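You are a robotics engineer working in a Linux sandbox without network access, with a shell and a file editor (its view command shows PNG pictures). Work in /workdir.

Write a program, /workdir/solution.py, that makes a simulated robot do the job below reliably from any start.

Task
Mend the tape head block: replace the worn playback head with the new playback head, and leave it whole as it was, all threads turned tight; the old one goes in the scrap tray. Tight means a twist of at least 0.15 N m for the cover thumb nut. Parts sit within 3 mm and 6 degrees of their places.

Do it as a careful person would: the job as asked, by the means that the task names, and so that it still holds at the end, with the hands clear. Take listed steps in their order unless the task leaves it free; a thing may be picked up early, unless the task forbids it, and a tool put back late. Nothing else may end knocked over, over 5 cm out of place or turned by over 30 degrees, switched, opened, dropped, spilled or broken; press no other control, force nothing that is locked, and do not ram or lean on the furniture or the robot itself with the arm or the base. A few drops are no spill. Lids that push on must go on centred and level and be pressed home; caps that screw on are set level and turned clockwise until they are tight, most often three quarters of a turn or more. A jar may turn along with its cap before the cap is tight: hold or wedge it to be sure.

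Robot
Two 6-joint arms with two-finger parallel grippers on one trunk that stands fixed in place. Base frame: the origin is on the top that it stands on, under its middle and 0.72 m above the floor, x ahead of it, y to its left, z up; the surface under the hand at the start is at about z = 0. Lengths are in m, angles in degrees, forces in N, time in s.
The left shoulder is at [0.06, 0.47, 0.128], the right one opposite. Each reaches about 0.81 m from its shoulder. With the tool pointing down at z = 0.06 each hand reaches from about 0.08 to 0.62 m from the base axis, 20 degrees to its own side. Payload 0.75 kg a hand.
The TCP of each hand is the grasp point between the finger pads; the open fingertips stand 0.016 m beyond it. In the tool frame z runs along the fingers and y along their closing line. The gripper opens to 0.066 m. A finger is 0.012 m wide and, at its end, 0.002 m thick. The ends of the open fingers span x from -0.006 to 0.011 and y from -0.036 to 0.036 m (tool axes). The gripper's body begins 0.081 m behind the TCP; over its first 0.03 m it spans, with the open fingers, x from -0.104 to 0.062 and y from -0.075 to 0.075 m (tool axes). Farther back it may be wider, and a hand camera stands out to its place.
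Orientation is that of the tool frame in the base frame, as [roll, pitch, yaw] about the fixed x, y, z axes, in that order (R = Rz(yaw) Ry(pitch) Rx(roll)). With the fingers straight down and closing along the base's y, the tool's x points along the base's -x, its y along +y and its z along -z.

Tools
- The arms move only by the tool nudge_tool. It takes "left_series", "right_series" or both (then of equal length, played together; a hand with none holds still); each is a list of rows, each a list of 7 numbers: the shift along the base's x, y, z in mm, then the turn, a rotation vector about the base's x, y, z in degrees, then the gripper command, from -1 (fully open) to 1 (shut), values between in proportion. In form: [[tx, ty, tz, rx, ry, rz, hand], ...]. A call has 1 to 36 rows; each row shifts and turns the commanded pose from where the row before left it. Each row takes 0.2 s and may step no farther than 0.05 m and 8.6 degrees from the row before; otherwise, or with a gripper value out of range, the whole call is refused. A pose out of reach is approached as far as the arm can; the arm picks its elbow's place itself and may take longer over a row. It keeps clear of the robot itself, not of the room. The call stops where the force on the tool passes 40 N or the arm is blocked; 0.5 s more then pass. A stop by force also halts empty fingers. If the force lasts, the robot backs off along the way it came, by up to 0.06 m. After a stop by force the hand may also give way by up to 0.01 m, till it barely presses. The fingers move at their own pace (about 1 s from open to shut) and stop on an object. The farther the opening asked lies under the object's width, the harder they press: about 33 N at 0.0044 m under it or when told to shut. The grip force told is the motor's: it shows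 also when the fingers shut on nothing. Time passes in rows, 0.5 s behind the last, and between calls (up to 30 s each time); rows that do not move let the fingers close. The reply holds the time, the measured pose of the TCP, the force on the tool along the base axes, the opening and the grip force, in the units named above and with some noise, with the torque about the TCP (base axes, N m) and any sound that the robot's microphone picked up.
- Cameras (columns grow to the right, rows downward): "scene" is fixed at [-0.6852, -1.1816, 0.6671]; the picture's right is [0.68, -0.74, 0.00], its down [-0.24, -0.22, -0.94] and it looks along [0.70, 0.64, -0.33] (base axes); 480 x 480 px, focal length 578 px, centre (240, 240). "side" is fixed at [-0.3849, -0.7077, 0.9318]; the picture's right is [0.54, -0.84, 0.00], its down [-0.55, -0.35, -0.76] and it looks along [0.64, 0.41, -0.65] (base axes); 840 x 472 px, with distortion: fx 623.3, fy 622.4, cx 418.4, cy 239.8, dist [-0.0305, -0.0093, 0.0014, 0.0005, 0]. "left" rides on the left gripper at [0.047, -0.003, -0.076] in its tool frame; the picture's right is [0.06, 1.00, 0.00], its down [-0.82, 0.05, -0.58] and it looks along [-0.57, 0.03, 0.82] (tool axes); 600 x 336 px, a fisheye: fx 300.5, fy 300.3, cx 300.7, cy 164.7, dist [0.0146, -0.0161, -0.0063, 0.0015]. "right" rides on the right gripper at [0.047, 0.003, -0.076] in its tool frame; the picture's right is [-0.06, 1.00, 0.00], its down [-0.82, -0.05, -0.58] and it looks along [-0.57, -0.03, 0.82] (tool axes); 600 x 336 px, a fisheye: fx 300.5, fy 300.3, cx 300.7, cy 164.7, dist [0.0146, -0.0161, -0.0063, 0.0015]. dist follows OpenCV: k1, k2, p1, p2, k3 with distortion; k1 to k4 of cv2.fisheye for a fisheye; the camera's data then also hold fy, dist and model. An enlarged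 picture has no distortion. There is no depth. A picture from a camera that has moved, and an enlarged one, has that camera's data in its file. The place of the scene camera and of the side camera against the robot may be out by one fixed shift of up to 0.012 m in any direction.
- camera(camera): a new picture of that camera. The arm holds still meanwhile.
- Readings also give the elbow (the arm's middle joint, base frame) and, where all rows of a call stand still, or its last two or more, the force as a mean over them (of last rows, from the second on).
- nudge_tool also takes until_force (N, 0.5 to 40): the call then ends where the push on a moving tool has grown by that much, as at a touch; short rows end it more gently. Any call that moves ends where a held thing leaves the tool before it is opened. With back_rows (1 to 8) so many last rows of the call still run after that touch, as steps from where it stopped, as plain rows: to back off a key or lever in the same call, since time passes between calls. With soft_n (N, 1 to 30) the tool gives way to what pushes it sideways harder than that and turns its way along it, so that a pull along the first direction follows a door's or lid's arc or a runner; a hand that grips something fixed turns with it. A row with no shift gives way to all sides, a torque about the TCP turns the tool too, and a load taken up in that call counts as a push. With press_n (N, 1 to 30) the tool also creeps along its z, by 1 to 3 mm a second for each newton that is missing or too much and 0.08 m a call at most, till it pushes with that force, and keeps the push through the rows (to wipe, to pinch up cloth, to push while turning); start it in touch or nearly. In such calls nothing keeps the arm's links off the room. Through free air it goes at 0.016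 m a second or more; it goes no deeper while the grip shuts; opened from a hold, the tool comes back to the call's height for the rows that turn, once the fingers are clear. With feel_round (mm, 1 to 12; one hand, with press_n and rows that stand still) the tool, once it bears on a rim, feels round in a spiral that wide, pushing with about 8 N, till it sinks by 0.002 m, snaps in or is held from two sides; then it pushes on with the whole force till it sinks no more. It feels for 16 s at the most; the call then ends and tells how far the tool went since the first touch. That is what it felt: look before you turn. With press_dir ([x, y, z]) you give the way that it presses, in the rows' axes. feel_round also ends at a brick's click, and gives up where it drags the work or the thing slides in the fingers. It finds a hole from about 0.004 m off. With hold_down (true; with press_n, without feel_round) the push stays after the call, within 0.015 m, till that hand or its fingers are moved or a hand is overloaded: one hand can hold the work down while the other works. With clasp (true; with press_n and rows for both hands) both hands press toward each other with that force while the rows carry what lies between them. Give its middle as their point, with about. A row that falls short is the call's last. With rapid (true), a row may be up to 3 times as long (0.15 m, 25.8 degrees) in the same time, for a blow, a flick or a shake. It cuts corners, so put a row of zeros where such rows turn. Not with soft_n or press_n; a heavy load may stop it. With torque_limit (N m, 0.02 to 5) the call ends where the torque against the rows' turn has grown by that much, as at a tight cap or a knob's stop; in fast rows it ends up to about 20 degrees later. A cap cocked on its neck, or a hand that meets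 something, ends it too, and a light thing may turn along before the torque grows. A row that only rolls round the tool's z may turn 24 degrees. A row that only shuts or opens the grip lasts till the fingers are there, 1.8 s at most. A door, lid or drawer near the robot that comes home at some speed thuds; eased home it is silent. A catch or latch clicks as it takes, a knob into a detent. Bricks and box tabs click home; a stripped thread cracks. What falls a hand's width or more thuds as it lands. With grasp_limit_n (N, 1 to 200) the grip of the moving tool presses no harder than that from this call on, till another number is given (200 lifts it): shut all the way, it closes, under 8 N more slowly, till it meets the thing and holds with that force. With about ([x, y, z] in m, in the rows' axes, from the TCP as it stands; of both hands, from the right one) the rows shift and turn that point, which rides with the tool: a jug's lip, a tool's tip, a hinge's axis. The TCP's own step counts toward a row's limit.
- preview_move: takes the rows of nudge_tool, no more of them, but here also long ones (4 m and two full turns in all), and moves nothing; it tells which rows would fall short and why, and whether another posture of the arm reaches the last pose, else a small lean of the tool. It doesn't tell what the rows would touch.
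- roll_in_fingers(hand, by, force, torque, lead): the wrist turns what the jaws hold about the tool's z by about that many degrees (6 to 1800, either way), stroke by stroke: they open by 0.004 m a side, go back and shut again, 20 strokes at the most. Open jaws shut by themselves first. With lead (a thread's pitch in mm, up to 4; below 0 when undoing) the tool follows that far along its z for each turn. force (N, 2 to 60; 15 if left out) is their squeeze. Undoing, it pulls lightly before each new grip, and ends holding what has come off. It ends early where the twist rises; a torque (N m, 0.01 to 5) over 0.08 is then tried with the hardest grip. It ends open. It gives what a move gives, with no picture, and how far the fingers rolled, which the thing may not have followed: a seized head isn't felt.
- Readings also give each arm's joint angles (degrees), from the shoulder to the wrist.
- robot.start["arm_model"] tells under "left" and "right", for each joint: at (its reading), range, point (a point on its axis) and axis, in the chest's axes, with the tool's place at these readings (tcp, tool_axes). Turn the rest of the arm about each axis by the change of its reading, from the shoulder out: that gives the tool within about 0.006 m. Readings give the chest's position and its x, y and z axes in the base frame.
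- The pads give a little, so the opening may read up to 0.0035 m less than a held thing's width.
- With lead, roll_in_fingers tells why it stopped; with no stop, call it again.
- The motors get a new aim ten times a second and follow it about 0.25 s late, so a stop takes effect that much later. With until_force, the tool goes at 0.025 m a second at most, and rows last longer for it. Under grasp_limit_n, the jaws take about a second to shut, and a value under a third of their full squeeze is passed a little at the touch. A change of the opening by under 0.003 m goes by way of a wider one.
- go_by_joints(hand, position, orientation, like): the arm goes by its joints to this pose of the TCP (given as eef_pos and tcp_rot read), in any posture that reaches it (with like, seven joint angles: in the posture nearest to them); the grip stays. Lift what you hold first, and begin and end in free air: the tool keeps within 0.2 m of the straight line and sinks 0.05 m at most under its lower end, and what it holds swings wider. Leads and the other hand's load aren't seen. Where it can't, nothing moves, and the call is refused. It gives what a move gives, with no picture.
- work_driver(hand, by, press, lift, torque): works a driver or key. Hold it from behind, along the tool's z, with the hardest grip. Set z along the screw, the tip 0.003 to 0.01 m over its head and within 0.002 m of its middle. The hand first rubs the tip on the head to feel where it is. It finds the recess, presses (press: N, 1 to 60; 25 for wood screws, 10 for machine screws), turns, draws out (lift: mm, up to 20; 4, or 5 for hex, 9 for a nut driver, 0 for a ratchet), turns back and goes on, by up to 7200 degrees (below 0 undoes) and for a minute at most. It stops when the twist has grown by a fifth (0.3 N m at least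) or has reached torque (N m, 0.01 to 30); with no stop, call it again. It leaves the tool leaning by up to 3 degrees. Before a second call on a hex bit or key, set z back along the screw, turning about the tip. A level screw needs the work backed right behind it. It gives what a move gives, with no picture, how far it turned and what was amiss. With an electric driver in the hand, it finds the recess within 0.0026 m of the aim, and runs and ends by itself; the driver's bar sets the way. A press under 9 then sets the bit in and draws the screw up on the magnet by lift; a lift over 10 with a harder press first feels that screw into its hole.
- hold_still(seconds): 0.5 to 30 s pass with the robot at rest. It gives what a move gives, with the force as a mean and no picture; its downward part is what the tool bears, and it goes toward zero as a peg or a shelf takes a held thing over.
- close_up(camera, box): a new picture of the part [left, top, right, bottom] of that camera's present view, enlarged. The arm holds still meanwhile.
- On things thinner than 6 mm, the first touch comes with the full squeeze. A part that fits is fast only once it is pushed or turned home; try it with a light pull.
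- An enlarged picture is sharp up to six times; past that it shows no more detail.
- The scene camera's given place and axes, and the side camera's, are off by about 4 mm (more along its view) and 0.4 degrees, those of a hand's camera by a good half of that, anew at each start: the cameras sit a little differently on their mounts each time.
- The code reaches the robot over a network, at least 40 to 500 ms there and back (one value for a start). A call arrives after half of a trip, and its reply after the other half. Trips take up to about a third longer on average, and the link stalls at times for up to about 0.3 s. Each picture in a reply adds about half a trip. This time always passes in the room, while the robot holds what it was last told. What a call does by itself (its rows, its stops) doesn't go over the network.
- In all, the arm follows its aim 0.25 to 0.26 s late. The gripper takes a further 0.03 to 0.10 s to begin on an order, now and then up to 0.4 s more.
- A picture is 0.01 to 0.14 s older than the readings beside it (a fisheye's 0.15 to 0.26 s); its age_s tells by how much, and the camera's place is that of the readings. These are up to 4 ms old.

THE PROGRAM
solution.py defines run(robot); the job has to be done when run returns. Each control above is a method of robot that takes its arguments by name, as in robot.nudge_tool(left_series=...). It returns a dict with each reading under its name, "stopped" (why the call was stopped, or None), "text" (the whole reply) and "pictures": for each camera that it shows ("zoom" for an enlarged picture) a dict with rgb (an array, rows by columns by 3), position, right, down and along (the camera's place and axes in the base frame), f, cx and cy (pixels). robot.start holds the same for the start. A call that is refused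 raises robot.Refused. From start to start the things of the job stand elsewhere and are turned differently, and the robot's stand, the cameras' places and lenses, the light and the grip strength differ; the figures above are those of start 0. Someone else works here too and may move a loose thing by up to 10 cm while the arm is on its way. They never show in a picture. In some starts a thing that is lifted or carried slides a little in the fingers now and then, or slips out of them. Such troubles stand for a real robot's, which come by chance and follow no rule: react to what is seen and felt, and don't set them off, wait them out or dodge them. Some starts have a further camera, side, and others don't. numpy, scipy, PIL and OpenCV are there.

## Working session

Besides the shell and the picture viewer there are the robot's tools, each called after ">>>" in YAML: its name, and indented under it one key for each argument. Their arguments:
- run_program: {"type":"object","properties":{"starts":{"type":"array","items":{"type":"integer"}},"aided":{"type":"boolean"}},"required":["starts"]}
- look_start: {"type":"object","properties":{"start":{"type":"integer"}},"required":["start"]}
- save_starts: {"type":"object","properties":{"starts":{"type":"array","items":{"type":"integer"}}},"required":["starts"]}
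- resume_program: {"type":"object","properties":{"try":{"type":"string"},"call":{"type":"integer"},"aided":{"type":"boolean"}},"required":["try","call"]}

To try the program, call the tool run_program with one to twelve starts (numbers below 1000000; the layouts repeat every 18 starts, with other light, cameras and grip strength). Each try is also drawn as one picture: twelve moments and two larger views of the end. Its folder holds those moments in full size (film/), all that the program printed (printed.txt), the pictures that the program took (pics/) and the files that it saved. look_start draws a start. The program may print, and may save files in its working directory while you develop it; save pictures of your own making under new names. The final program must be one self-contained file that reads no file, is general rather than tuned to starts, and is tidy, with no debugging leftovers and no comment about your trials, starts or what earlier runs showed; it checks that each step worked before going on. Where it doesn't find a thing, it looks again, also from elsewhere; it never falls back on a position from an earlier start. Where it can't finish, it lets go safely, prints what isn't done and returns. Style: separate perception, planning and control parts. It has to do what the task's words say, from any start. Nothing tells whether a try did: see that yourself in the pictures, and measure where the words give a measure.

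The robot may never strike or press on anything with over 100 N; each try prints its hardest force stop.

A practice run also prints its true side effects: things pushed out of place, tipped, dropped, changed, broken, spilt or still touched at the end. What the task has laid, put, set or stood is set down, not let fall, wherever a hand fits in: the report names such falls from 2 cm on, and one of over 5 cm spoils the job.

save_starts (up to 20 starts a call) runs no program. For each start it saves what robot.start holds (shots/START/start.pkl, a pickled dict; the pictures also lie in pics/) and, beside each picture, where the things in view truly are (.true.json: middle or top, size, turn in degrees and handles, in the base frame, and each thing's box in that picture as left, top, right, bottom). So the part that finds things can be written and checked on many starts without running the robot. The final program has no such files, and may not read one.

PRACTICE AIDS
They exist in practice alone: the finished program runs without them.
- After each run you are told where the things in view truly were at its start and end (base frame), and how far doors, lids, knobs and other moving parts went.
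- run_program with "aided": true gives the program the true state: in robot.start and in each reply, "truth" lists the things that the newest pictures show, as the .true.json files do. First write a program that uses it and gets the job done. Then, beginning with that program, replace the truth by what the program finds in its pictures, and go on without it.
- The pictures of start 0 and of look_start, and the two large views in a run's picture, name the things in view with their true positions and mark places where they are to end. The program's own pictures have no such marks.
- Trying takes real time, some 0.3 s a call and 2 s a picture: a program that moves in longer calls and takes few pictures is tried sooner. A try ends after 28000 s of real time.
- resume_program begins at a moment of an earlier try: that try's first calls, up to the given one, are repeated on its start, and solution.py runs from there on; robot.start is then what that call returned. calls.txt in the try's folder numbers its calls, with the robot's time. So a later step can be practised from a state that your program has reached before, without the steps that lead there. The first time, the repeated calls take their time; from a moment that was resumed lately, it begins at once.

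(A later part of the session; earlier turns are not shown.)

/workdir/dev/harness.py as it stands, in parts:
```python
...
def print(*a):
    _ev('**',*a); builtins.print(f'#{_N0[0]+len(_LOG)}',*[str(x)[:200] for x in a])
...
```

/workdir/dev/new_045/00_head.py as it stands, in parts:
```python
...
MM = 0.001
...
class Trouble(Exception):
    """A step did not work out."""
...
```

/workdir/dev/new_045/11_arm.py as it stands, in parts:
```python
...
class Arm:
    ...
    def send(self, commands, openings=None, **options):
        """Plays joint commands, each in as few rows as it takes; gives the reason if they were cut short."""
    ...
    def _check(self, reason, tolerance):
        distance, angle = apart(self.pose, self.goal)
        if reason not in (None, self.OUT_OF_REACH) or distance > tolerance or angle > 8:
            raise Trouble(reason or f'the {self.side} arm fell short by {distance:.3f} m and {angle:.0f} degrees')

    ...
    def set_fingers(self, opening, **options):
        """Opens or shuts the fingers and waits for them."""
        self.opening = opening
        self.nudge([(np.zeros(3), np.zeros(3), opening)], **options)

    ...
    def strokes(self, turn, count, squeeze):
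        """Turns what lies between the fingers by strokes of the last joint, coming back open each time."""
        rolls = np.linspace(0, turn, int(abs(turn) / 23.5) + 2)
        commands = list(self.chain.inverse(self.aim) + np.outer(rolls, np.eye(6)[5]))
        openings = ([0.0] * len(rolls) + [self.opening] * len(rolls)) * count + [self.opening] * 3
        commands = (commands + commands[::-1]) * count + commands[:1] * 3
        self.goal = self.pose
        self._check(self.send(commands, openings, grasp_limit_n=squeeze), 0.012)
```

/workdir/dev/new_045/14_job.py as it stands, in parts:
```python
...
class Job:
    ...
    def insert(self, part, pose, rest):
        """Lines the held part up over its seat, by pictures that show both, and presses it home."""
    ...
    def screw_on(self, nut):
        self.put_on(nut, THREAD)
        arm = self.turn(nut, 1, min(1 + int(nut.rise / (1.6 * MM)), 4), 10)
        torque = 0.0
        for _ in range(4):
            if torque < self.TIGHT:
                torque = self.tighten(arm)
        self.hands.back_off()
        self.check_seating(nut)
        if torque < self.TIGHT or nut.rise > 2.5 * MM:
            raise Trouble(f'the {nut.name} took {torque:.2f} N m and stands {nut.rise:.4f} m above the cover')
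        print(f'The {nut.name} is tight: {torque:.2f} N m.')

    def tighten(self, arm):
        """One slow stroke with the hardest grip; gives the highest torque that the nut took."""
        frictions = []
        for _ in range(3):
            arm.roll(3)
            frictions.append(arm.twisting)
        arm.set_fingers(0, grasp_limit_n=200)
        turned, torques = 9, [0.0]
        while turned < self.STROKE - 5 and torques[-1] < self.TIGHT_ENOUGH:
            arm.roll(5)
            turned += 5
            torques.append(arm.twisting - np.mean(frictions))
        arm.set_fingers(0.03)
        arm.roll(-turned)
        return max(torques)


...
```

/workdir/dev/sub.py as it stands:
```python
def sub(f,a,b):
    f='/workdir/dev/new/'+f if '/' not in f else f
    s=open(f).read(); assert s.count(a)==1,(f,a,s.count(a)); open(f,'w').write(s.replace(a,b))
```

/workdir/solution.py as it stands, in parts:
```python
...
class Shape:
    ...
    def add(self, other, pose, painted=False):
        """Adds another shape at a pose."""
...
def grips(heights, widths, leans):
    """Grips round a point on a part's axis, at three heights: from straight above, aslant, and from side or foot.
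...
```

```bash
cd /workdir && python - <<'P'
import sys; sys.path.insert(0,'dev')
from sub import sub
sub('11_arm.py','''        self._check(self.send(commands, openings, grasp_limit_n=squeeze), 0.012)
''','''        self._check(self.send(commands, openings, grasp_limit_n=squeeze), 0.014)
        if np.linalg.norm((self.pose - self.goal)[:2, 3]) > 5 * MM:
            raise Trouble(f'the {self.side} hand was drawn aside as it turned')
''')
sub('14_job.py','torque = self.tighten(arm)','torque = self.tighten(arm, nut)')
sub('14_job.py','def tighten(self, arm):','def tighten(self, arm, nut):')
sub('14_job.py','''        arm.set_fingers(0, grasp_limit_n=200)
        turned,''','''        arm.set_fingers(0, grasp_limit_n=200)
        if abs(arm.gap - nut.grips[0].width) > 3 * MM:
            arm.set_fingers(0.03)
            raise Trouble(f'the fingers did not close on the {nut.name}')
        turned,''')
P
awk 'length>120' dev/new/*.py; dev/build.sh; python -m pyflakes solution.py 2>&1 | head; python -c "import ast;ast.parse(open('solution.py').read())"; cat dev/new/00_head.py; grep -n -i -E "open\(|pickle|truth|debug|trial|start [0-9]|run [0-9]|TODO|imwrite|np.save" solution.py
```

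```text
2492 lines
python3.13: No module named pyflakes
"""Mends the tape head block: takes it apart, swaps the worn playback head for the new one and rebuilds it.

The hand cameras find every part by fitting a model of its edges. The same fits calibrate the soft arms as they work.
Lengths are in metres and angles in degrees; the outlines of the models are in millimetres.
"""
from contextlib import suppress
from dataclasses import dataclass

import cv2
import numpy as np
from scipy import ndimage
from scipy.spatial.transform import Rotation

MM = 0.001
UP = np.array([0.0, 0.0, 1.0])


class Trouble(Exception):
    """A step did not work out."""


class OutOfSight(Trouble):
    """No camera can be brought to a spot."""
```

```bash
cd /workdir && python - <<'P'
import ast,re,collections
src=open('solution.py').read(); t=ast.parse(src)
names=set()
for n in ast.walk(t):
    if isinstance(n,(ast.FunctionDef,ast.ClassDef)): names.add(n.name)
    if isinstance(n,ast.Assign):
        for x in n.targets:
            for y in ast.walk(x):
                if isinstance(y,ast.Name) and y.id.isupper(): names.add(y.id)
                if isinstance(y,ast.Attribute): names.add(y.attr)
for n in sorted(names):
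    c=len(re.findall(r'\b'+re.escape(n)+r'\b',src))
    if c<2: print(n,c)
P
cat dev/harness.py
```

```text
__getitem__ 1
import pickle, time, sys, types, traceback, builtins
RESUME=None
STEPS=None
DROPS={}
PATCH=''
np.set_printoptions(precision=1, suppress=True, linewidth=200)
_G=globals(); _LOG=[]; _EV=open('events.txt','a',buffering=1); _J=[None]; _N0=[0]; _TRUTH={}; _FITS=[]
class _Pk(pickle.Pickler):
    def persistent_id(s,o):
        if isinstance(o,type) and _G.get(o.__name__) is o and o.__module__==_G['__name__']: return o.__name__
        if isinstance(o,_Rec): return '_robot'
class _Un(pickle.Unpickler):
    def persistent_load(s,k): return _G[k]
def _ev(*a):
    t=_J[0].link.readings['time'] if _J[0] else 0
    builtins.print(f'#{_N0[0]+len(_LOG)} t{t:.0f}',*a,file=_EV)
def print(*a):
    _ev('**',*a); builtins.print(f'#{_N0[0]+len(_LOG)}',*[str(x)[:200] for x in a])
class _Rec:
    def __init__(s,r): s.r=r; s.start=r.start; s.Refused=r.Refused
    def __getattr__(s,name):
        def f(**k):
            r=getattr(s.r,name)(**k)
            _LOG.append((name,k,{a:(b if a!='pictures' else {c:{e:f for e,f in d.items() if e!='rgb'} for c,d in b.items()}) for a,b in r.items()}))
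            heard=[x for x in r['text'].splitlines() if x.startswith('heard')]
            heard+=[x for x in r['text'].splitlines() if 'out of reach' in x]
            if heard or r.get('stopped'): _ev('  !',heard,r.get('stopped'))
            return r
        return f
def _p(T): return f"{T[:3,3]*1000} yaw{np.degrees(np.arctan2(T[1,0],T[0,0])):.0f} up{T[2,2]:.2f}"
def _wrap(cls,name,after=None,before=None):
    f=getattr(cls,name)
    def g(s,*a,**k):
        if before: before(s,*a,**k)
        t=time.process_time(); r=f(s,*a,**k)
        if after: after(s,r,time.process_time()-t,*a,**k)
        return r
    setattr(cls,name,g)
_search=search; _last=[]
def search(view,shape,guess,prior,screens=()):
    f=_search(view,shape,guess,prior,screens); _last.append((f,untwist(inv(guess)@f.pose)))
    _FITS.append((_N0[0]+len(_LOG),getattr(view,'n',0),len(shape.edges),guess,f.pose,f.support,Trace(view,shape,guess,screens).pixels.astype(np.float32),Trace(view,shape,f.pose,screens).pixels.astype(np.float32),prior)); return f
def _fits():
    o=' '.join(f"{f.support:.2f}/{f.length:.0f}"+(f"{e[:3]*1000}{np.degrees(e[3:])}" if len(_last)<3 else '') for f,e in _last); _last.clear(); return o
def _num(s,r,t,*a,**k): r.n=_N0[0]+len(_LOG)
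_wrap(Arm,'look',_num)
_wrap(Eyes,'_follow',lambda s,r,t,look,name,*a,**k:_ev('  see',name,look.limb.side[0],r,_fits(),_p(s.world[name])),lambda s,*a,**k:_last and _ev('  fits',_fits()))
_wrap(Eyes,'_examine',lambda s,r,t,th,spot:_ev(' examine',th.name,spot*1000,r,_fits(),r and _p(s.world[th.name]),f'cpu{t:.0f}'))
_wrap(Eyes,'seating',lambda s,r,t,p,*a:_ev(' seating',p.name,_fits(),r is not None and untwist(r)*[1000,1000,1000,57.3,57.3,57.3]))
_wrap(Eyes,'calibrate',lambda s,r,t,l:_ev(' calibrated',l.side,np.degrees(s.world[l.joints]),s.world[l.mount][:3,3]*1000))
_wrap(Look,'colour_share',lambda s,r,t,*a:_ev('  colour',round(float(r),2)))
_wrap(Planner,'next_move',lambda s,r,t,p,*a:_ev(' plan',p.name,r.limb.side,'final' if r.final else 'halt',_p(r.pose),'grip z',r.grip.pose[:3,2],'q',r.limb.chain.inverse(r.pose@r.grip.pose).round(),f'cpu{t:.1f}'))
def _set(s,r,t,pose,*a,**k):
    e=untwist(inv(s.pose)@pose); _ev('  settle',len(_LOG)-s._n,e[:3]*1000,np.degrees(e[3:]))
_wrap(Arm,'settle',_set,lambda s,*a,**k:setattr(s,'_n',len(_LOG)))
def _de(s,r,t,pose,tip,push=0):
    P=[inv(pose@tip)@s.limb.tool(s.chain.inverse(tool_reading(x[2],s.side)))@tip for x in _LOG[s._n-2:] if 'time' in x[2]][-(len(_LOG)-s._n+1):-1]
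    _ev('  descend',push,' '.join('%.1f,%.1f,%.1f'%tuple(p[:3,3]*[1000,1000,-1000]) for p in P),'F',[round(x[2][s.side+'_contact_force'][2]) for x in _LOG[s._n:]])
_wrap(Arm,'descend',_de,lambda s,*a,**k:setattr(s,'_n',len(_LOG)))
_wrap(Eyes,'shows_bare',lambda s,r,t,*a:r or _ev('  not bare'))
_wrap(Arm,'feel_round',lambda s,r,t:_ev('  feel',[x for x in _LOG[-2][2]['text'].splitlines() if 'touch' in x]))
_wrap(Arm,'swing',lambda s,r,t,tr:_ev('  swing',s.side[0],len(tr),'top %.0f'%max(s.chain.forward(q)[2,3]*1000 for q in tr),'miss',(s.pose-s.chain.forward(tr[-1]))[:3,3]*1000))
_wrap(Hands,'close_on',lambda s,r,t,p,g:_ev(' closed',p.name,s.arm.gap,s.arm.link.readings[s.arm.side+'_grasp_force']))
def _tq(s,r,t,arm): _ev(' tighten',np.round([-tool_reading(x[2],arm.side)[:3,2]@x[2][arm.side+'_wrist_torque']*100 for x in _LOG[s._n:] if 'left_eef_pos' in x[2]]).astype(int).tolist(),'->%.2f'%r)
_wrap(Job,'tighten',_tq,lambda s,*a:setattr(s,'_n',len(_LOG)))
_wrap(Eyes,'_examine_aslant',lambda s,r,t,th,spot:_ev(' aslant',th.name,spot*1000,r,_fits(),r and _p(s.world[th.name]),r and Rotation.from_matrix(s.world[th.name][:3,:3]).as_euler('xyz',degrees=True),f'cpu{t:.0f}'))
_wrap(Planner,'pushing',lambda s,r,t,p:_ev(' pushing',p.name,r and (r[0].side,r[2]*1000),f'cpu{t:.0f}'))
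_wrap(Eyes,'_end_for_end',lambda s,r,t,*a:_ev(' ends',r is not None,_fits()),lambda s,*a:_last.clear())
_wrap(Eyes,'review',lambda s,r,t,p:_ev(' review',p.name,p.state))
_fc=fit_colour
def fit_colour(*a):
    s,p=_fc(*a); _ev('  bycolour %.2f'%s,p[:3,3]*1000,Rotation.from_matrix(p[:3,:3]).as_euler('xyz',degrees=True)); return s,p
_swing=Arm.swing; _rng=[]; _dropped={}
def _dropping(s,track):
    h=_J[0].hands
    if not _rng: _rng.append(np.random.default_rng(int(time.time()*1e6)%2**32))
    if h.part and s is h.arm:
        key=h.part.name.split()[-1]; p,most=DROPS.get(key,(0,0))
        if _dropped.get((key,_STEP[0]),0)<most and _rng[0].random()<p:
            _dropped[key,_STEP[0]]=_dropped.get((key,_STEP[0]),0)+1
            k=int(_rng[0].integers(0,len(track))); send=s.send; s.goal=s.chain.forward(track[-1])
            s.send=lambda c,**o: send(c,[0.0 if i<k else h.width+0.008 for i in range(len(c))])
            s.follow(track[:k+2]); del s.send
            s.set_fingers(0); raise Trouble(f'TEST DROP {h.part.name} row {k} of {len(track)} at {_p(h.held_pose)}')
    return _swing(s,track)
Arm.swing=_dropping; _STEP=['']
def _dump():
    pickle.dump(_LOG,open('log.pkl','wb')); pickle.dump(_FITS,open('fits.pkl','wb'))
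def _ck(s,name,*a):
    n=_N0[0]+len(_LOG); _ev('STEP',name,f'cpu{time.process_time():.0f}'); keep=s.eyes.outlook; _STEP[0]=name
    if name not in ('clear the view','find the head block','free the hands','clear the hands'):
        if not name.startswith('find'): s.eyes.outlook=[]
        _Pk(open(f'ck_{n}.pkl','wb')).dump((n,name,s)); s.eyes.outlook=keep
    _dump()
_wrap(Job,'attempt',None,_ck)
def run(robot):
    _G['_robot']=_Rec(robot)
    try:
        if RESUME:
            _N0[0],name,job=_Un(open(RESUME,'rb')).load(); steps=job.steps(); steps=steps[[s[0] for s in steps].index(name):]
            for a,c in zip(job.bench.parts,Bench().parts): a.shape,a.rests,a.grips,a.blob,a.has_front=c.shape,c.rests,c.grips,c.blob,c.has_front
            job.bench.block.blob=job.bench.tray.blob=None
            job.link.readings=robot.start; b=job.bench; exec(PATCH)
        else:
            exec(PATCH,_G); job=Job(_robot); steps=job.steps()
        _J[0]=job
        job.run(steps[:STEPS])
    except Exception:
        _ev(traceback.format_exc()); builtins.print(traceback.format_exc()[-900:])
    finally: _dump()
```

```bash
cd /workdir && ls; grep -l Traceback $(ls -d */04[0-5]*/printed.txt 2>/dev/null) 2>/dev/null | head; sed -i 's/def _tq(s,r,t,arm):/def _tq(s,r,t,arm,*a):/' dev/harness.py; cp -r dev/new dev/new_046; df -h /workdir | tail -1
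```

```text
dev
events.txt
pics
runs
shots
solution.py
start0
/dev/vda        252G   16G   66G  20% /
```

>>> run_program:
  starts: [324,325,326,327,328,329,330,331,332,333,334,335]

```text
start 324: the program ran to its end; ended at 1128 s after 504 calls; force stops 0; side effects: none; picture: runs/046_start324/film.png
truly, at the start (base frame, m): head block plate middle [0.138, -0.105, 0.037], turned -97.0 degrees; tape guide middle [0.107, -0.021, 0.032], turned -97.0 degrees; tape guide middle [0.088, -0.18, 0.032], turned -97.0 degrees; head cover middle [0.138, -0.105, 0.067], turned -97.0 degrees; erase head middle [0.144, -0.057, 0.035], turned -97.0 degrees; record head middle [0.138, -0.105, 0.035], turned -97.0 degrees; playback head middle [0.318, -0.068, 0.016], turned 35.0 degrees; cover thumb nut middle [0.149, -0.018, 0.069], turned -97.0 degrees; cover thumb nut middle [0.128, -0.192, 0.069], turned -97.0 degrees; scrap top [0.287, 0.104, 0.004], turned -101.0 degrees; tall diffuser block middle [0.416, 0.536, -0.123], turned -86.0 degrees; spare head board middle [0.243, -0.31, 0.009], turned -89.0 degrees; short diffuser block middle [0.34, 0.536, -0.148], turned -92.0 degrees; first block board middle [0.34, 0.46, -0.18], turned -90.0 degrees; low diffuser block middle [0.264, 0.536, -0.161], turned -91.0 degrees; guitar strip middle [0.615, 0.522, -0.154], turned -90.0 degrees
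truly, at the end (base frame, m): head block plate middle [0.138, -0.105, 0.037], turned -97.0 degrees; tape guide middle [0.107, -0.021, 0.032], turned -97.0 degrees; tape guide middle [0.088, -0.18, 0.032], turned -97.0 degrees; hum shield middle [0.133, -0.152, 0.037], turned -97.0 degrees; head cover middle [0.139, -0.104, 0.067], turned -97.0 degrees; erase head middle [0.144, -0.057, 0.035], turned -97.0 degrees; record head middle [0.138, -0.105, 0.035], turned -97.0 degrees; playback head middle [0.133, -0.153, 0.035], turned -97.0 degrees; cover thumb nut middle [0.149, -0.018, 0.069], turned -114.0 degrees; cover thumb nut middle [0.128, -0.192, 0.069], turned -92.0 degrees; worn playback head middle [0.288, 0.106, 0.02], turned -10.0 degrees; scrap top [0.287, 0.104, 0.004], turned -101.0 degrees; spare head board middle [0.243, -0.31, 0.009], turned -89.0 degrees; head block leaflet middle [0.62, -0.521, 0.133], turned -89.0 degrees
truly, parts that move: brown carton left wall turns from 90 (shut) to 0 (open) degrees: 2 at the start, 2 to 2 on the way, 2 at the end; brown carton left bottom flap turns from 90 (shut) to 0 (open) degrees: 0 at the start, 0 to 0 on the way, 0 at the end; brown carton front bottom flap turns from 90 (shut) to 0 (open) degrees: 0 at the start, 0 to 0 on the way, 0 at the end; brown carton back bottom flap turns from 90 (shut) to 0 (open) degrees: 0 at the start, 0 to 0 on the way, 0 at the end; brown carton back wall turns from 90 (shut) to 0 (open) degrees: 178 at the start, 178 to 178 on the way, 178 at the end
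The first nut is tight: 0.27 N m.
The second nut is tight: 0.29 N m.
The head block is mended.

start 325: the program ran to its end; ended at 1170 s after 489 calls; force stops 0; side effects: none; picture: runs/046_start325/film.png
truly, at the start (base frame, m): head block plate middle [0.346, 0.04, 0.037], turned 72.0 degrees; tape guide middle [0.36, -0.049, 0.032], turned 72.0 degrees; tape guide middle [0.41, 0.103, 0.032], turned 72.0 degrees; hum shield middle [0.361, 0.085, 0.037], turned 72.0 degrees; head cover middle [0.346, 0.04, 0.067], turned 72.0 degrees; erase head middle [0.331, -0.006, 0.035], turned 72.0 degrees; record head middle [0.346, 0.04, 0.035], turned 72.0 degrees; playback head middle [0.455, 0.161, 0.016], turned 143.0 degrees; cover thumb nut middle [0.318, -0.044, 0.069], turned 72.0 degrees; cover thumb nut middle [0.374, 0.123, 0.069], turned 72.0 degrees; scrap top [0.128, 0.177, 0.004], turned 31.0 degrees; spare head board middle [0.396, 0.325, 0.009], turned 36.0 degrees; scrap tray middle [0.128, 0.177, 0.011], turned 31.0 degrees
truly, at the end (base frame, m): head block plate middle [0.346, 0.04, 0.037], turned 71.0 degrees; tape guide middle [0.359, -0.049, 0.032], turned 71.0 degrees; tape guide middle [0.411, 0.102, 0.032], turned 71.0 degrees; hum shield middle [0.362, 0.085, 0.037], turned 71.0 degrees; head cover middle [0.346, 0.039, 0.067], turned 72.0 degrees; erase head middle [0.331, -0.006, 0.035], turned 71.0 degrees; record head middle [0.346, 0.04, 0.035], turned 71.0 degrees; playback head middle [0.362, 0.085, 0.035], turned 71.0 degrees; cover thumb nut middle [0.318, -0.044, 0.069], turned 151.0 degrees; cover thumb nut middle [0.375, 0.123, 0.069], turned 154.0 degrees; worn playback head middle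 [0.129, 0.176, 0.02], turned 1.0 degrees; scrap top [0.128, 0.177, 0.004], turned 31.0 degrees; spare head board middle [0.396, 0.325, 0.009], turned 36.0 degrees; scrap tray middle [0.128, 0.177, 0.011], turned 31.0 degrees
The first nut is tight: 0.27 N m.
The second nut is tight: 0.29 N m.
The head block is mended.

start 326: the program ran to its end; ended at 1148 s after 518 calls; force stops 0; side effects: none; picture: runs/046_start326/film.png
truly, at the start (base frame, m): head block plate middle [0.186, -0.109, 0.037], turned -74.0 degrees; tape guide middle [0.124, -0.044, 0.032], turned -74.0 degrees; tape guide middle [0.169, -0.198, 0.032], turned -74.0 degrees; hum shield middle [0.199, -0.156, 0.037], turned -74.0 degrees; head cover middle [0.186, -0.109, 0.067], turned -74.0 degrees; erase head middle [0.172, -0.063, 0.035], turned -74.0 degrees; record head middle [0.186, -0.109, 0.035], turned -74.0 degrees; playback head middle [0.099, -0.257, 0.016], turned -84.0 degrees; cover thumb nut middle [0.161, -0.025, 0.069], turned -74.0 degrees; cover thumb nut middle [0.21, -0.194, 0.069], turned -74.0 degrees; worn playback head middle [0.199, -0.156, 0.035], turned -74.0 degrees; scrap top [0.204, 0.129, 0.004], turned -76.0 degrees; scrap tray middle [0.204, 0.129, 0.011], turned -76.0 degrees; spare head board middle [0.197, -0.322, 0.009], turned -83.0 degrees; head block leaflet middle [0.455, -0.522, 0.133], turned -110.0 degrees
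truly, at the end (base frame, m): head block plate middle [0.185, -0.11, 0.037], turned -74.0 degrees; tape guide middle [0.124, -0.044, 0.032], turned -74.0 degrees; tape guide middle [0.168, -0.198, 0.032], turned -74.0 degrees; hum shield middle [0.198, -0.156, 0.037], turned -74.0 degrees; head cover middle [0.185, -0.11, 0.067], turned -74.0 degrees; erase head middle [0.172, -0.064, 0.035], turned -74.0 degrees; record head middle [0.185, -0.11, 0.035], turned -74.0 degrees; playback head middle [0.198, -0.156, 0.035], turned -74.0 degrees; cover thumb nut middle [0.161, -0.025, 0.069], turned -5.0 degrees; cover thumb nut middle [0.209, -0.195, 0.069], turned -52.0 degrees; worn playback head middle [0.203, 0.131, 0.02], turned -16.0 degrees; scrap top [0.204, 0.129, 0.004], turned -76.0 degrees; head block leaflet middle [0.455, -0.522, 0.133], turned -110.0 degrees; spare head board middle [0.197, -0.322, 0.009], turned -83.0 degrees
truly, parts that move: brown carton left bottom flap turns from 90 (shut) to 0 (open) degrees: 0 at the start, 0 to 0 on the way, 0 at the end; brown carton front bottom flap turns from 90 (shut) to 0 (open) degrees: 0 at the start, 0 to 0 on the way, 0 at the end; brown carton back bottom flap turns from 90 (shut) to 0 (open) degrees: 0 at the start, 0 to 0 on the way, 0 at the end
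The first nut is tight: 0.27 N m.
Could not tighten the second nut yet: the second nut is not where it was.
The second nut is tight: 0.31 N m.
The head block is mended.

start 327: the program ran to its end; ended at 1329 s after 561 calls; force stops 0; side effects: none; picture: runs/046_start327/film.png
truly, at the start (base frame, m): head block plate middle [0.281, -0.115, 0.037], turned -98.0 degrees; tape guide middle [0.252, -0.03, 0.032], turned -98.0 degrees; tape guide middle [0.229, -0.189, 0.032], turned -98.0 degrees; hum shield middle [0.274, -0.163, 0.037], turned -98.0 degrees; head cover middle [0.281, -0.115, 0.067], turned -98.0 degrees; erase head middle [0.288, -0.068, 0.035], turned -98.0 degrees; record head middle [0.281, -0.115, 0.035], turned -98.0 degrees; playback head middle [0.318, -0.365, 0.011], turned 42.0 degrees; cover thumb nut middle [0.294, -0.028, 0.069], turned -98.0 degrees; cover thumb nut middle [0.268, -0.203, 0.069], turned -98.0 degrees; worn playback head middle [0.274, -0.163, 0.035], turned -98.0 degrees; scrap top [0.256, 0.117, 0.004], turned -80.0 degrees; scrap tray middle [0.256, 0.117, 0.011], turned -80.0 degrees; spare head board middle [0.328, -0.297, 0.009], turned -99.0 degrees; head block leaflet middle [0.562, -0.413, 0.133], turned -93.0 degrees
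truly, at the end (base frame, m): head block plate middle [0.281, -0.115, 0.037], turned -98.0 degrees; tape guide middle [0.252, -0.03, 0.032], turned -98.0 degrees; tape guide middle [0.229, -0.189, 0.032], turned -98.0 degrees; hum shield middle [0.275, -0.163, 0.037], turned -98.0 degrees; head cover middle [0.282, -0.115, 0.067], turned -99.0 degrees; playback head middle [0.274, -0.163, 0.035], turned -98.0 degrees; cover thumb nut middle [0.294, -0.028, 0.069], turned -104.0 degrees; cover thumb nut middle [0.268, -0.202, 0.069], turned -94.0 degrees; worn playback head middle [0.257, 0.115, 0.02], turned 40.0 degrees; scrap top [0.256, 0.117, 0.004], turned -80.0 degrees; spare head board middle [0.328, -0.297, 0.009], turned -99.0 degrees; head block leaflet middle [0.562, -0.413, 0.133], turned -93.0 degrees
Could not tighten the first nut yet: the first nut is not where it was.
The first nut is tight: 0.27 N m.
The second nut is tight: 0.33 N m.
The head block is mended.

start 328: the program ran to its end; ended at 1125 s after 506 calls; force stops 0; side effects: none; picture: runs/046_start328/film.png
truly, at the start (base frame, m): head block plate middle [0.248, -0.1, 0.037], turned -102.0 degrees; tape guide middle [0.224, -0.013, 0.032], turned -102.0 degrees; tape guide middle [0.191, -0.17, 0.032], turned -102.0 degrees; hum shield middle [0.238, -0.147, 0.037], turned -102.0 degrees; head cover middle [0.248, -0.1, 0.067], turned -102.0 degrees; erase head middle [0.258, -0.053, 0.035], turned -102.0 degrees; record head middle [0.248, -0.1, 0.035], turned -102.0 degrees; playback head middle [0.371, -0.088, 0.016], turned 86.0 degrees; cover thumb nut middle [0.266, -0.013, 0.069], turned -102.0 degrees; cover thumb nut middle [0.23, -0.186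, 0.069], turned -102.0 degrees; scrap top [0.266, 0.114, 0.004], turned -85.0 degrees; scrap tray middle [0.266, 0.114, 0.011], turned -85.0 degrees; spare head board middle [0.344, -0.298, 0.009], turned -85.0 degrees; head block leaflet middle [0.559, -0.466, 0.133], turned -104.0 degrees
truly, at the end (base frame, m): head block plate middle [0.248, -0.099, 0.037], turned -102.0 degrees; tape guide middle [0.224, -0.013, 0.032], turned -102.0 degrees; tape guide middle [0.191, -0.17, 0.032], turned -102.0 degrees; hum shield middle [0.238, -0.146, 0.037], turned -102.0 degrees; head cover middle [0.248, -0.099, 0.067], turned -102.0 degrees; erase head middle [0.257, -0.052, 0.035], turned -102.0 degrees; record head middle [0.248, -0.099, 0.035], turned -102.0 degrees; playback head middle [0.238, -0.146, 0.035], turned -102.0 degrees; cover thumb nut middle [0.266, -0.013, 0.069], turned -90.0 degrees; cover thumb nut middle [0.23, -0.186, 0.069], turned -55.0 degrees; worn playback head middle [0.265, 0.114, 0.02], turned 35.0 degrees; scrap top [0.266, 0.114, 0.004], turned -85.0 degrees; spare head board middle [0.344, -0.298, 0.009], turned -85.0 degrees; head block leaflet middle [0.559, -0.466, 0.133], turned -104.0 degrees
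truly, parts that move: brown carton left bottom flap turns from 90 (shut) to 0 (open) degrees: 0 at the start, 0 to 0 on the way, 0 at the end; brown carton front bottom flap turns from 90 (shut) to 0 (open) degrees: 0 at the start, 0 to 0 on the way, 0 at the end
The first nut is tight: 0.29 N m.
The second nut is tight: 0.27 N m.
The head block is mended.

start 329: the program ran to its end; ended at 1206 s after 488 calls; force stops 0; side effects: none; picture: runs/046_start329/film.png
truly, at the start (base frame, m): head block plate middle [0.202, -0.034, 0.037], turned -46.0 degrees; tape guide middle [0.117, -0.005, 0.032], turned -46.0 degrees; tape guide middle [0.228, -0.12, 0.032], turned -46.0 degrees; hum shield middle [0.235, -0.068, 0.037], turned -46.0 degrees; head cover middle [0.202, -0.034, 0.067], turned -46.0 degrees; erase head middle [0.168, 0.001, 0.035], turned -46.0 degrees; record head middle [0.202, -0.034, 0.035], turned -46.0 degrees; playback head middle [0.38, -0.121, 0.016], turned -77.0 degrees; cover thumb nut middle [0.141, 0.03, 0.069], turned -46.0 degrees; cover thumb nut middle [0.263, -0.097, 0.069], turned -46.0 degrees; worn playback head middle [0.235, -0.068, 0.035], turned -46.0 degrees; scrap top [0.256, 0.179, 0.004], turned -105.0 degrees; scrap tray middle [0.256, 0.179, 0.011], turned -105.0 degrees; spare head board middle [0.343, -0.279, 0.009], turned -64.0 degrees
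truly, at the end (base frame, m): head block plate middle [0.201, -0.034, 0.037], turned -47.0 degrees; tape guide middle [0.117, -0.004, 0.032], turned -47.0 degrees; tape guide middle [0.227, -0.12, 0.032], turned -47.0 degrees; hum shield middle [0.234, -0.069, 0.037], turned -47.0 degrees; head cover middle [0.201, -0.034, 0.067], turned -47.0 degrees; erase head middle [0.168, 0.001, 0.035], turned -47.0 degrees; record head middle [0.201, -0.034, 0.035], turned -47.0 degrees; playback head middle [0.234, -0.069, 0.035], turned -47.0 degrees; cover thumb nut middle [0.141, 0.03, 0.069], turned 2.0 degrees; cover thumb nut middle [0.262, -0.098, 0.069], turned 13.0 degrees; worn playback head middle [0.257, 0.178, 0.02], turned -135.0 degrees; scrap top [0.256, 0.179, 0.004], turned -105.0 degrees; head block leaflet middle [0.541, -0.497, 0.133], turned -91.0 degrees; spare head board middle [0.343, -0.279, 0.009], turned -64.0 degrees; scrap tray middle [0.256, 0.179, 0.011], turned -105.0 degrees
Could not fit the cover yet: stopped in row 10 (right hand): the held thing left the tool; the commanded pose is now the measured one.
The first nut is tight: 0.36 N m.
The second nut is tight: 0.26 N m.
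The head block is mended.

start 330: the program ran to its end; ended at 1235 s after 447 calls; force stops 0; side effects: none; picture: runs/046_start330/film.png
truly, at the start (base frame, m): head block plate middle [0.169, -0.035, 0.037], turned -123.0 degrees; tape guide middle [0.178, 0.055, 0.032], turned -123.0 degrees; tape guide middle [0.091, -0.08, 0.032], turned -123.0 degrees; hum shield middle [0.143, -0.075, 0.037], turned -123.0 degrees; head cover middle [0.169, -0.035, 0.067], turned -123.0 degrees; erase head middle [0.195, 0.005, 0.035], turned -123.0 degrees; record head middle [0.169, -0.035, 0.035], turned -123.0 degrees; playback head middle [0.306, -0.018, 0.016], turned -18.0 degrees; cover thumb nut middle [0.217, 0.039, 0.069], turned -123.0 degrees; cover thumb nut middle [0.121, -0.109, 0.069], turned -123.0 degrees; worn playback head middle [0.143, -0.075, 0.035], turned -123.0 degrees; scrap top [0.215, 0.17, 0.004], turned -94.0 degrees; spare head board middle [0.275, -0.266, 0.009], turned -84.0 degrees; scrap tray middle [0.215, 0.17, 0.011], turned -94.0 degrees; head block leaflet middle [0.512, -0.402, 0.133], turned -105.0 degrees
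truly, at the end (base frame, m): head block plate middle [0.169, -0.035, 0.037], turned -123.0 degrees; tape guide middle [0.178, 0.055, 0.032], turned -123.0 degrees; tape guide middle [0.091, -0.079, 0.032], turned -123.0 degrees; hum shield middle [0.142, -0.074, 0.037], turned -123.0 degrees; head cover middle [0.169, -0.035, 0.067], turned -123.0 degrees; erase head middle [0.195, 0.006, 0.035], turned -123.0 degrees; record head middle [0.169, -0.035, 0.035], turned -123.0 degrees; playback head middle [0.142, -0.075, 0.035], turned -123.0 degrees; cover thumb nut middle [0.216, 0.039, 0.069], turned -143.0 degrees; cover thumb nut middle [0.121, -0.108, 0.069], turned -138.0 degrees; worn playback head middle [0.216, 0.17, 0.02], turned -154.0 degrees; scrap top [0.215, 0.17, 0.004], turned -94.0 degrees; head block leaflet middle [0.512, -0.402, 0.133], turned -105.0 degrees; spare head board middle [0.275, -0.266, 0.009], turned -84.0 degrees; scrap tray middle [0.215, 0.17, 0.011], turned -94.0 degrees
The first nut is tight: 0.28 N m.
The second nut is tight: 0.26 N m.
The head block is mended.

start 331: the program ran to its end; ended at 1322 s after 484 calls; force stops 0; side effects: none; picture: runs/046_start331/film.png
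truly, at the start (base frame, m): head block plate middle [0.353, -0.142, 0.037], turned -42.0 degrees; tape guide middle [0.266, -0.119, 0.032], turned -42.0 degrees; tape guide middle [0.384, -0.226, 0.032], turned -42.0 degrees; hum shield middle [0.388, -0.174, 0.037], turned -42.0 degrees; head cover middle [0.353, -0.142, 0.067], turned -42.0 degrees; erase head middle [0.317, -0.11, 0.035], turned -42.0 degrees; playback head middle [0.347, -0.313, 0.025], turned 35.0 degrees; cover thumb nut middle [0.287, -0.083, 0.069], turned -42.0 degrees; cover thumb nut middle [0.418, -0.201, 0.069], turned -42.0 degrees; scrap top [0.269, 0.081, 0.004], turned -98.0 degrees; spare head board middle [0.311, -0.335, 0.009], turned -106.0 degrees; tall diffuser block middle [0.416, 0.486, -0.123], turned -86.0 degrees; medium diffuser block middle [0.416, 0.41, -0.136], turned -85.0 degrees; short diffuser block middle [0.34, 0.486, -0.148], turned -92.0 degrees; short diffuser block middle [0.264, 0.41, -0.148], turned -92.0 degrees; first block board middle [0.34, 0.41, -0.18], turned -90.0 degrees
truly, at the end (base frame, m): head block plate middle [0.352, -0.143, 0.037], turned -42.0 degrees; tape guide middle [0.265, -0.12, 0.032], turned -42.0 degrees; tape guide middle [0.384, -0.227, 0.032], turned -42.0 degrees; hum shield middle [0.388, -0.175, 0.037], turned -42.0 degrees; head cover middle [0.352, -0.144, 0.067], turned -42.0 degrees; erase head middle [0.316, -0.111, 0.035], turned -42.0 degrees; record head middle [0.352, -0.143, 0.035], turned -42.0 degrees; playback head middle [0.387, -0.175, 0.035], turned -42.0 degrees; cover thumb nut middle [0.286, -0.084, 0.069], turned 69.0 degrees; cover thumb nut middle [0.417, -0.202, 0.069], turned 63.0 degrees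; worn playback head middle [0.253, 0.065, 0.02], turned -128.0 degrees; scrap top [0.269, 0.081, 0.004], turned -98.0 degrees; spare head board middle [0.311, -0.335, 0.009], turned -106.0 degrees; head block leaflet middle [0.549, -0.517, 0.133], turned -90.0 degrees
truly, parts that move: brown carton back bottom flap turns from 90 (shut) to 0 (open) degrees: 0 at the start, 0 to 0 on the way, 0 at the end; brown carton left bottom flap turns from 90 (shut) to 0 (open) degrees: 0 at the start, 0 to 0 on the way, 0 at the end; brown carton front bottom flap turns from 90 (shut) to 0 (open) degrees: 0 at the start, 0 to 0 on the way, 0 at the end
The first nut is tight: 0.33 N m.
The second nut is tight: 0.27 N m.
The head block is mended.

start 332: the program ran to its end; ended at 1249 s after 553 calls; force stops 0; side effects: none; picture: runs/046_start332/film.png
truly, at the start (base frame, m): head block plate middle [0.152, -0.078, 0.037], turned -89.0 degrees; tape guide middle [0.11, 0.001, 0.032], turned -89.0 degrees; tape guide middle [0.113, -0.159, 0.032], turned -89.0 degrees; hum shield middle [0.153, -0.126, 0.037], turned -89.0 degrees; head cover middle [0.152, -0.078, 0.067], turned -89.0 degrees; erase head middle [0.151, -0.03, 0.035], turned -89.0 degrees; record head middle [0.152, -0.078, 0.035], turned -89.0 degrees; playback head middle [0.277, -0.108, 0.016], turned -128.0 degrees; cover thumb nut middle [0.151, 0.01, 0.069], turned -89.0 degrees; cover thumb nut middle [0.154, -0.166, 0.069], turned -89.0 degrees; worn playback head middle [0.153, -0.126, 0.035], turned -89.0 degrees; scrap top [0.207, 0.132, 0.004], turned -104.0 degrees; head block leaflet middle [0.485, -0.406, 0.133], turned -104.0 degrees; scrap tray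 middle [0.207, 0.132, 0.011], turned -104.0 degrees; spare head board middle [0.169, -0.298, 0.009], turned -118.0 degrees
truly, at the end (base frame, m): head block plate middle [0.152, -0.078, 0.037], turned -89.0 degrees; tape guide middle [0.11, 0.001, 0.032], turned -89.0 degrees; tape guide middle [0.113, -0.159, 0.032], turned -89.0 degrees; hum shield middle [0.154, -0.125, 0.037], turned -89.0 degrees; head cover middle [0.153, -0.077, 0.067], turned -89.0 degrees; erase head middle [0.151, -0.03, 0.035], turned -89.0 degrees; record head middle [0.152, -0.078, 0.035], turned -89.0 degrees; playback head middle [0.153, -0.126, 0.035], turned -89.0 degrees; cover thumb nut middle [0.151, 0.01, 0.069], turned -71.0 degrees; cover thumb nut middle [0.154, -0.166, 0.069], turned -6.0 degrees; worn playback head middle [0.207, 0.132, 0.02], turned 16.0 degrees; scrap top [0.207, 0.132, 0.004], turned -104.0 degrees; head block leaflet middle [0.485, -0.406, 0.133], turned -104.0 degrees; spare head board middle [0.169, -0.298, 0.009], turned -118.0 degrees
The first nut is tight: 0.26 N m.
The second nut is tight: 0.33 N m.
The head block is mended.

start 333: the program ran to its end; ended at 1172 s after 492 calls; force stops 0; side effects: none; picture: runs/046_start333/film.png
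truly, at the start (base frame, m): head block plate middle [0.32, -0.02, 0.037], turned 32.0 degrees; tape guide middle [0.274, -0.097, 0.032], turned 32.0 degrees; tape guide middle [0.41, -0.013, 0.032], turned 32.0 degrees; hum shield middle [0.361, 0.005, 0.037], turned 32.0 degrees; head cover middle [0.32, -0.02, 0.067], turned 32.0 degrees; record head middle [0.32, -0.02, 0.035], turned 32.0 degrees; playback head middle [0.388, 0.182, 0.011], turned 163.0 degrees; cover thumb nut middle [0.245, -0.066, 0.069], turned 32.0 degrees; cover thumb nut middle [0.395, 0.026, 0.069], turned 32.0 degrees; worn playback head middle [0.361, 0.005, 0.035], turned 32.0 degrees; scrap top [0.172, 0.137, 0.004], turned 96.0 degrees; spare head board middle [0.431, 0.256, 0.009], turned 50.0 degrees; scrap tray middle [0.172, 0.137, 0.011], turned 96.0 degrees
truly, at the end (base frame, m): head block plate middle [0.32, -0.019, 0.037], turned 32.0 degrees; tape guide middle [0.274, -0.096, 0.032], turned 32.0 degrees; tape guide middle [0.41, -0.011, 0.032], turned 32.0 degrees; hum shield middle [0.36, 0.006, 0.037], turned 32.0 degrees; head cover middle [0.32, -0.018, 0.067], turned 32.0 degrees; erase head middle [0.279, -0.045, 0.035], turned 32.0 degrees; record head middle [0.32, -0.019, 0.035], turned 32.0 degrees; playback head middle [0.361, 0.007, 0.035], turned 32.0 degrees; cover thumb nut middle [0.246, -0.066, 0.069], turned 50.0 degrees; cover thumb nut middle [0.394, 0.028, 0.069], turned -110.0 degrees; worn playback head middle [0.172, 0.136, 0.02], turned 6.0 degrees; scrap top [0.172, 0.137, 0.004], turned 96.0 degrees; head block leaflet middle [0.43, 0.62, 0.133], turned 35.0 degrees; spare head board middle [0.431, 0.256, 0.009], turned 50.0 degrees
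The first nut is tight: 0.31 N m.
The second nut is tight: 0.30 N m.
The head block is mended.

start 334: the program ran to its end; ended at 1160 s after 453 calls; force stops 0; side effects: none; picture: runs/046_start334/film.png
truly, at the start (base frame, m): head block plate middle [0.132, 0.027, 0.037], turned -95.0 degrees; tape guide middle [0.098, 0.11, 0.032], turned -95.0 degrees; tape guide middle [0.085, -0.05, 0.032], turned -95.0 degrees; hum shield middle [0.128, -0.021, 0.037], turned -95.0 degrees; head cover middle [0.132, 0.027, 0.067], turned -95.0 degrees; erase head middle [0.136, 0.074, 0.035], turned -95.0 degrees; record head middle [0.132, 0.027, 0.035], turned -95.0 degrees; playback head middle [0.349, 0.122, 0.016], turned -166.0 degrees; cover thumb nut middle [0.14, 0.114, 0.069], turned -95.0 degrees; cover thumb nut middle [0.125, -0.061, 0.069], turned -95.0 degrees; worn playback head middle [0.128, -0.021, 0.035], turned -95.0 degrees; scrap top [0.275, 0.22, 0.004], turned -90.0 degrees; scrap tray middle [0.275, 0.22, 0.011], turned -90.0 degrees; spare head board middle [0.315, -0.202, 0.009], turned -71.0 degrees
truly, at the end (base frame, m): head block plate middle [0.132, 0.027, 0.037], turned -95.0 degrees; tape guide middle [0.098, 0.11, 0.032], turned -95.0 degrees; tape guide middle [0.085, -0.05, 0.032], turned -95.0 degrees; hum shield middle [0.128, -0.021, 0.037], turned -95.0 degrees; head cover middle [0.133, 0.028, 0.067], turned -95.0 degrees; erase head middle [0.136, 0.075, 0.035], turned -95.0 degrees; record head middle [0.132, 0.027, 0.035], turned -95.0 degrees; playback head middle [0.128, -0.021, 0.035], turned -95.0 degrees; cover thumb nut middle [0.14, 0.114, 0.069], turned -101.0 degrees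; cover thumb nut middle [0.125, -0.061, 0.069], turned -54.0 degrees; worn playback head middle [0.276, 0.22, 0.02], turned -150.0 degrees; scrap top [0.275, 0.22, 0.004], turned -90.0 degrees; head block leaflet middle [0.548, -0.417, 0.133], turned -78.0 degrees; scrap tray middle [0.275, 0.22, 0.011], turned -90.0 degrees; spare head board middle [0.315, -0.202, 0.009], turned -71.0 degrees
truly, parts that move: brown carton back bottom flap turns from 90 (shut) to 0 (open) degrees: 0 at the start, 0 to 0 on the way, 0 at the end; brown carton front bottom flap turns from 90 (shut) to 0 (open) degrees: 0 at the start, 0 to 0 on the way, 0 at the end; brown carton left bottom flap turns from 90 (shut) to 0 (open) degrees: 0 at the start, 0 to 0 on the way, 0 at the end
The first nut is tight: 0.27 N m.
The second nut is tight: 0.27 N m.
The head block is mended.

start 335: the program ran to its end; ended at 1287 s after 547 calls; force stops 0; side effects: none; picture: runs/046_start335/film.png
truly, at the start (base frame, m): head block plate middle [0.197, -0.034, 0.037], turned -99.0 degrees; tape guide middle [0.168, 0.051, 0.032], turned -99.0 degrees; tape guide middle [0.144, -0.107, 0.032], turned -99.0 degrees; hum shield middle [0.19, -0.082, 0.037], turned -99.0 degrees; head cover middle [0.197, -0.034, 0.067], turned -99.0 degrees; erase head middle [0.204, 0.013, 0.035], turned -99.0 degrees; record head middle [0.197, -0.034, 0.035], turned -99.0 degrees; playback head middle [0.09, -0.249, 0.011], turned -4.0 degrees; cover thumb nut middle [0.21, 0.053, 0.069], turned -99.0 degrees; cover thumb nut middle [0.184, -0.121, 0.069], turned -99.0 degrees; worn playback head middle [0.19, -0.082, 0.035], turned -99.0 degrees; scrap top [0.13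, 0.179, 0.004], turned -73.0 degrees; head block leaflet middle [0.431, -0.36, 0.133], turned -85.0 degrees; spare head board middle [0.164, -0.234, 0.009], turned -60.0 degrees; scrap tray middle [0.13, 0.179, 0.011], turned -73.0 degrees
truly, at the end (base frame, m): head block plate middle [0.197, -0.034, 0.037], turned -99.0 degrees; tape guide middle [0.168, 0.051, 0.032], turned -99.0 degrees; tape guide middle [0.144, -0.107, 0.032], turned -99.0 degrees; hum shield middle [0.19, -0.081, 0.037], turned -99.0 degrees; head cover middle [0.197, -0.033, 0.067], turned -99.0 degrees; erase head middle [0.204, 0.013, 0.035], turned -99.0 degrees; record head middle [0.197, -0.034, 0.035], turned -99.0 degrees; playback head middle [0.19, -0.082, 0.036], turned -99.0 degrees; cover thumb nut middle [0.21, 0.053, 0.069], turned -9.0 degrees; cover thumb nut middle [0.184, -0.121, 0.069], turned -134.0 degrees; worn playback head middle [0.131, 0.179, 0.02], turned 17.0 degrees; scrap top [0.131, 0.179, 0.004], turned -73.0 degrees; head block leaflet middle [0.431, -0.36, 0.133], turned -85.0 degrees; spare head board middle [0.164, -0.234, 0.009], turned -60.0 degrees; scrap tray middle [0.131, 0.179, 0.011], turned -73.0 degrees
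truly, parts that move: brown carton back bottom flap turns from 90 (shut) to 0 (open) degrees: 0 at the start, 0 to 0 on the way, 0 at the end; brown carton right bottom flap turns from 90 (shut) to 0 (open) degrees: -0 at the start, -0 to -0 on the way, -0 at the end; brown carton left bottom flap turns from 90 (shut) to 0 (open) degrees: 0 at the start, 0 to 0 on the way, 0 at the end; brown carton front bottom flap turns from 90 (shut) to 0 (open) degrees: 0 at the start, 0 to 0 on the way, 0 at the end
The first nut is tight: 0.29 N m.
The second nut is tight: 0.28 N m.
The head block is mended.
```

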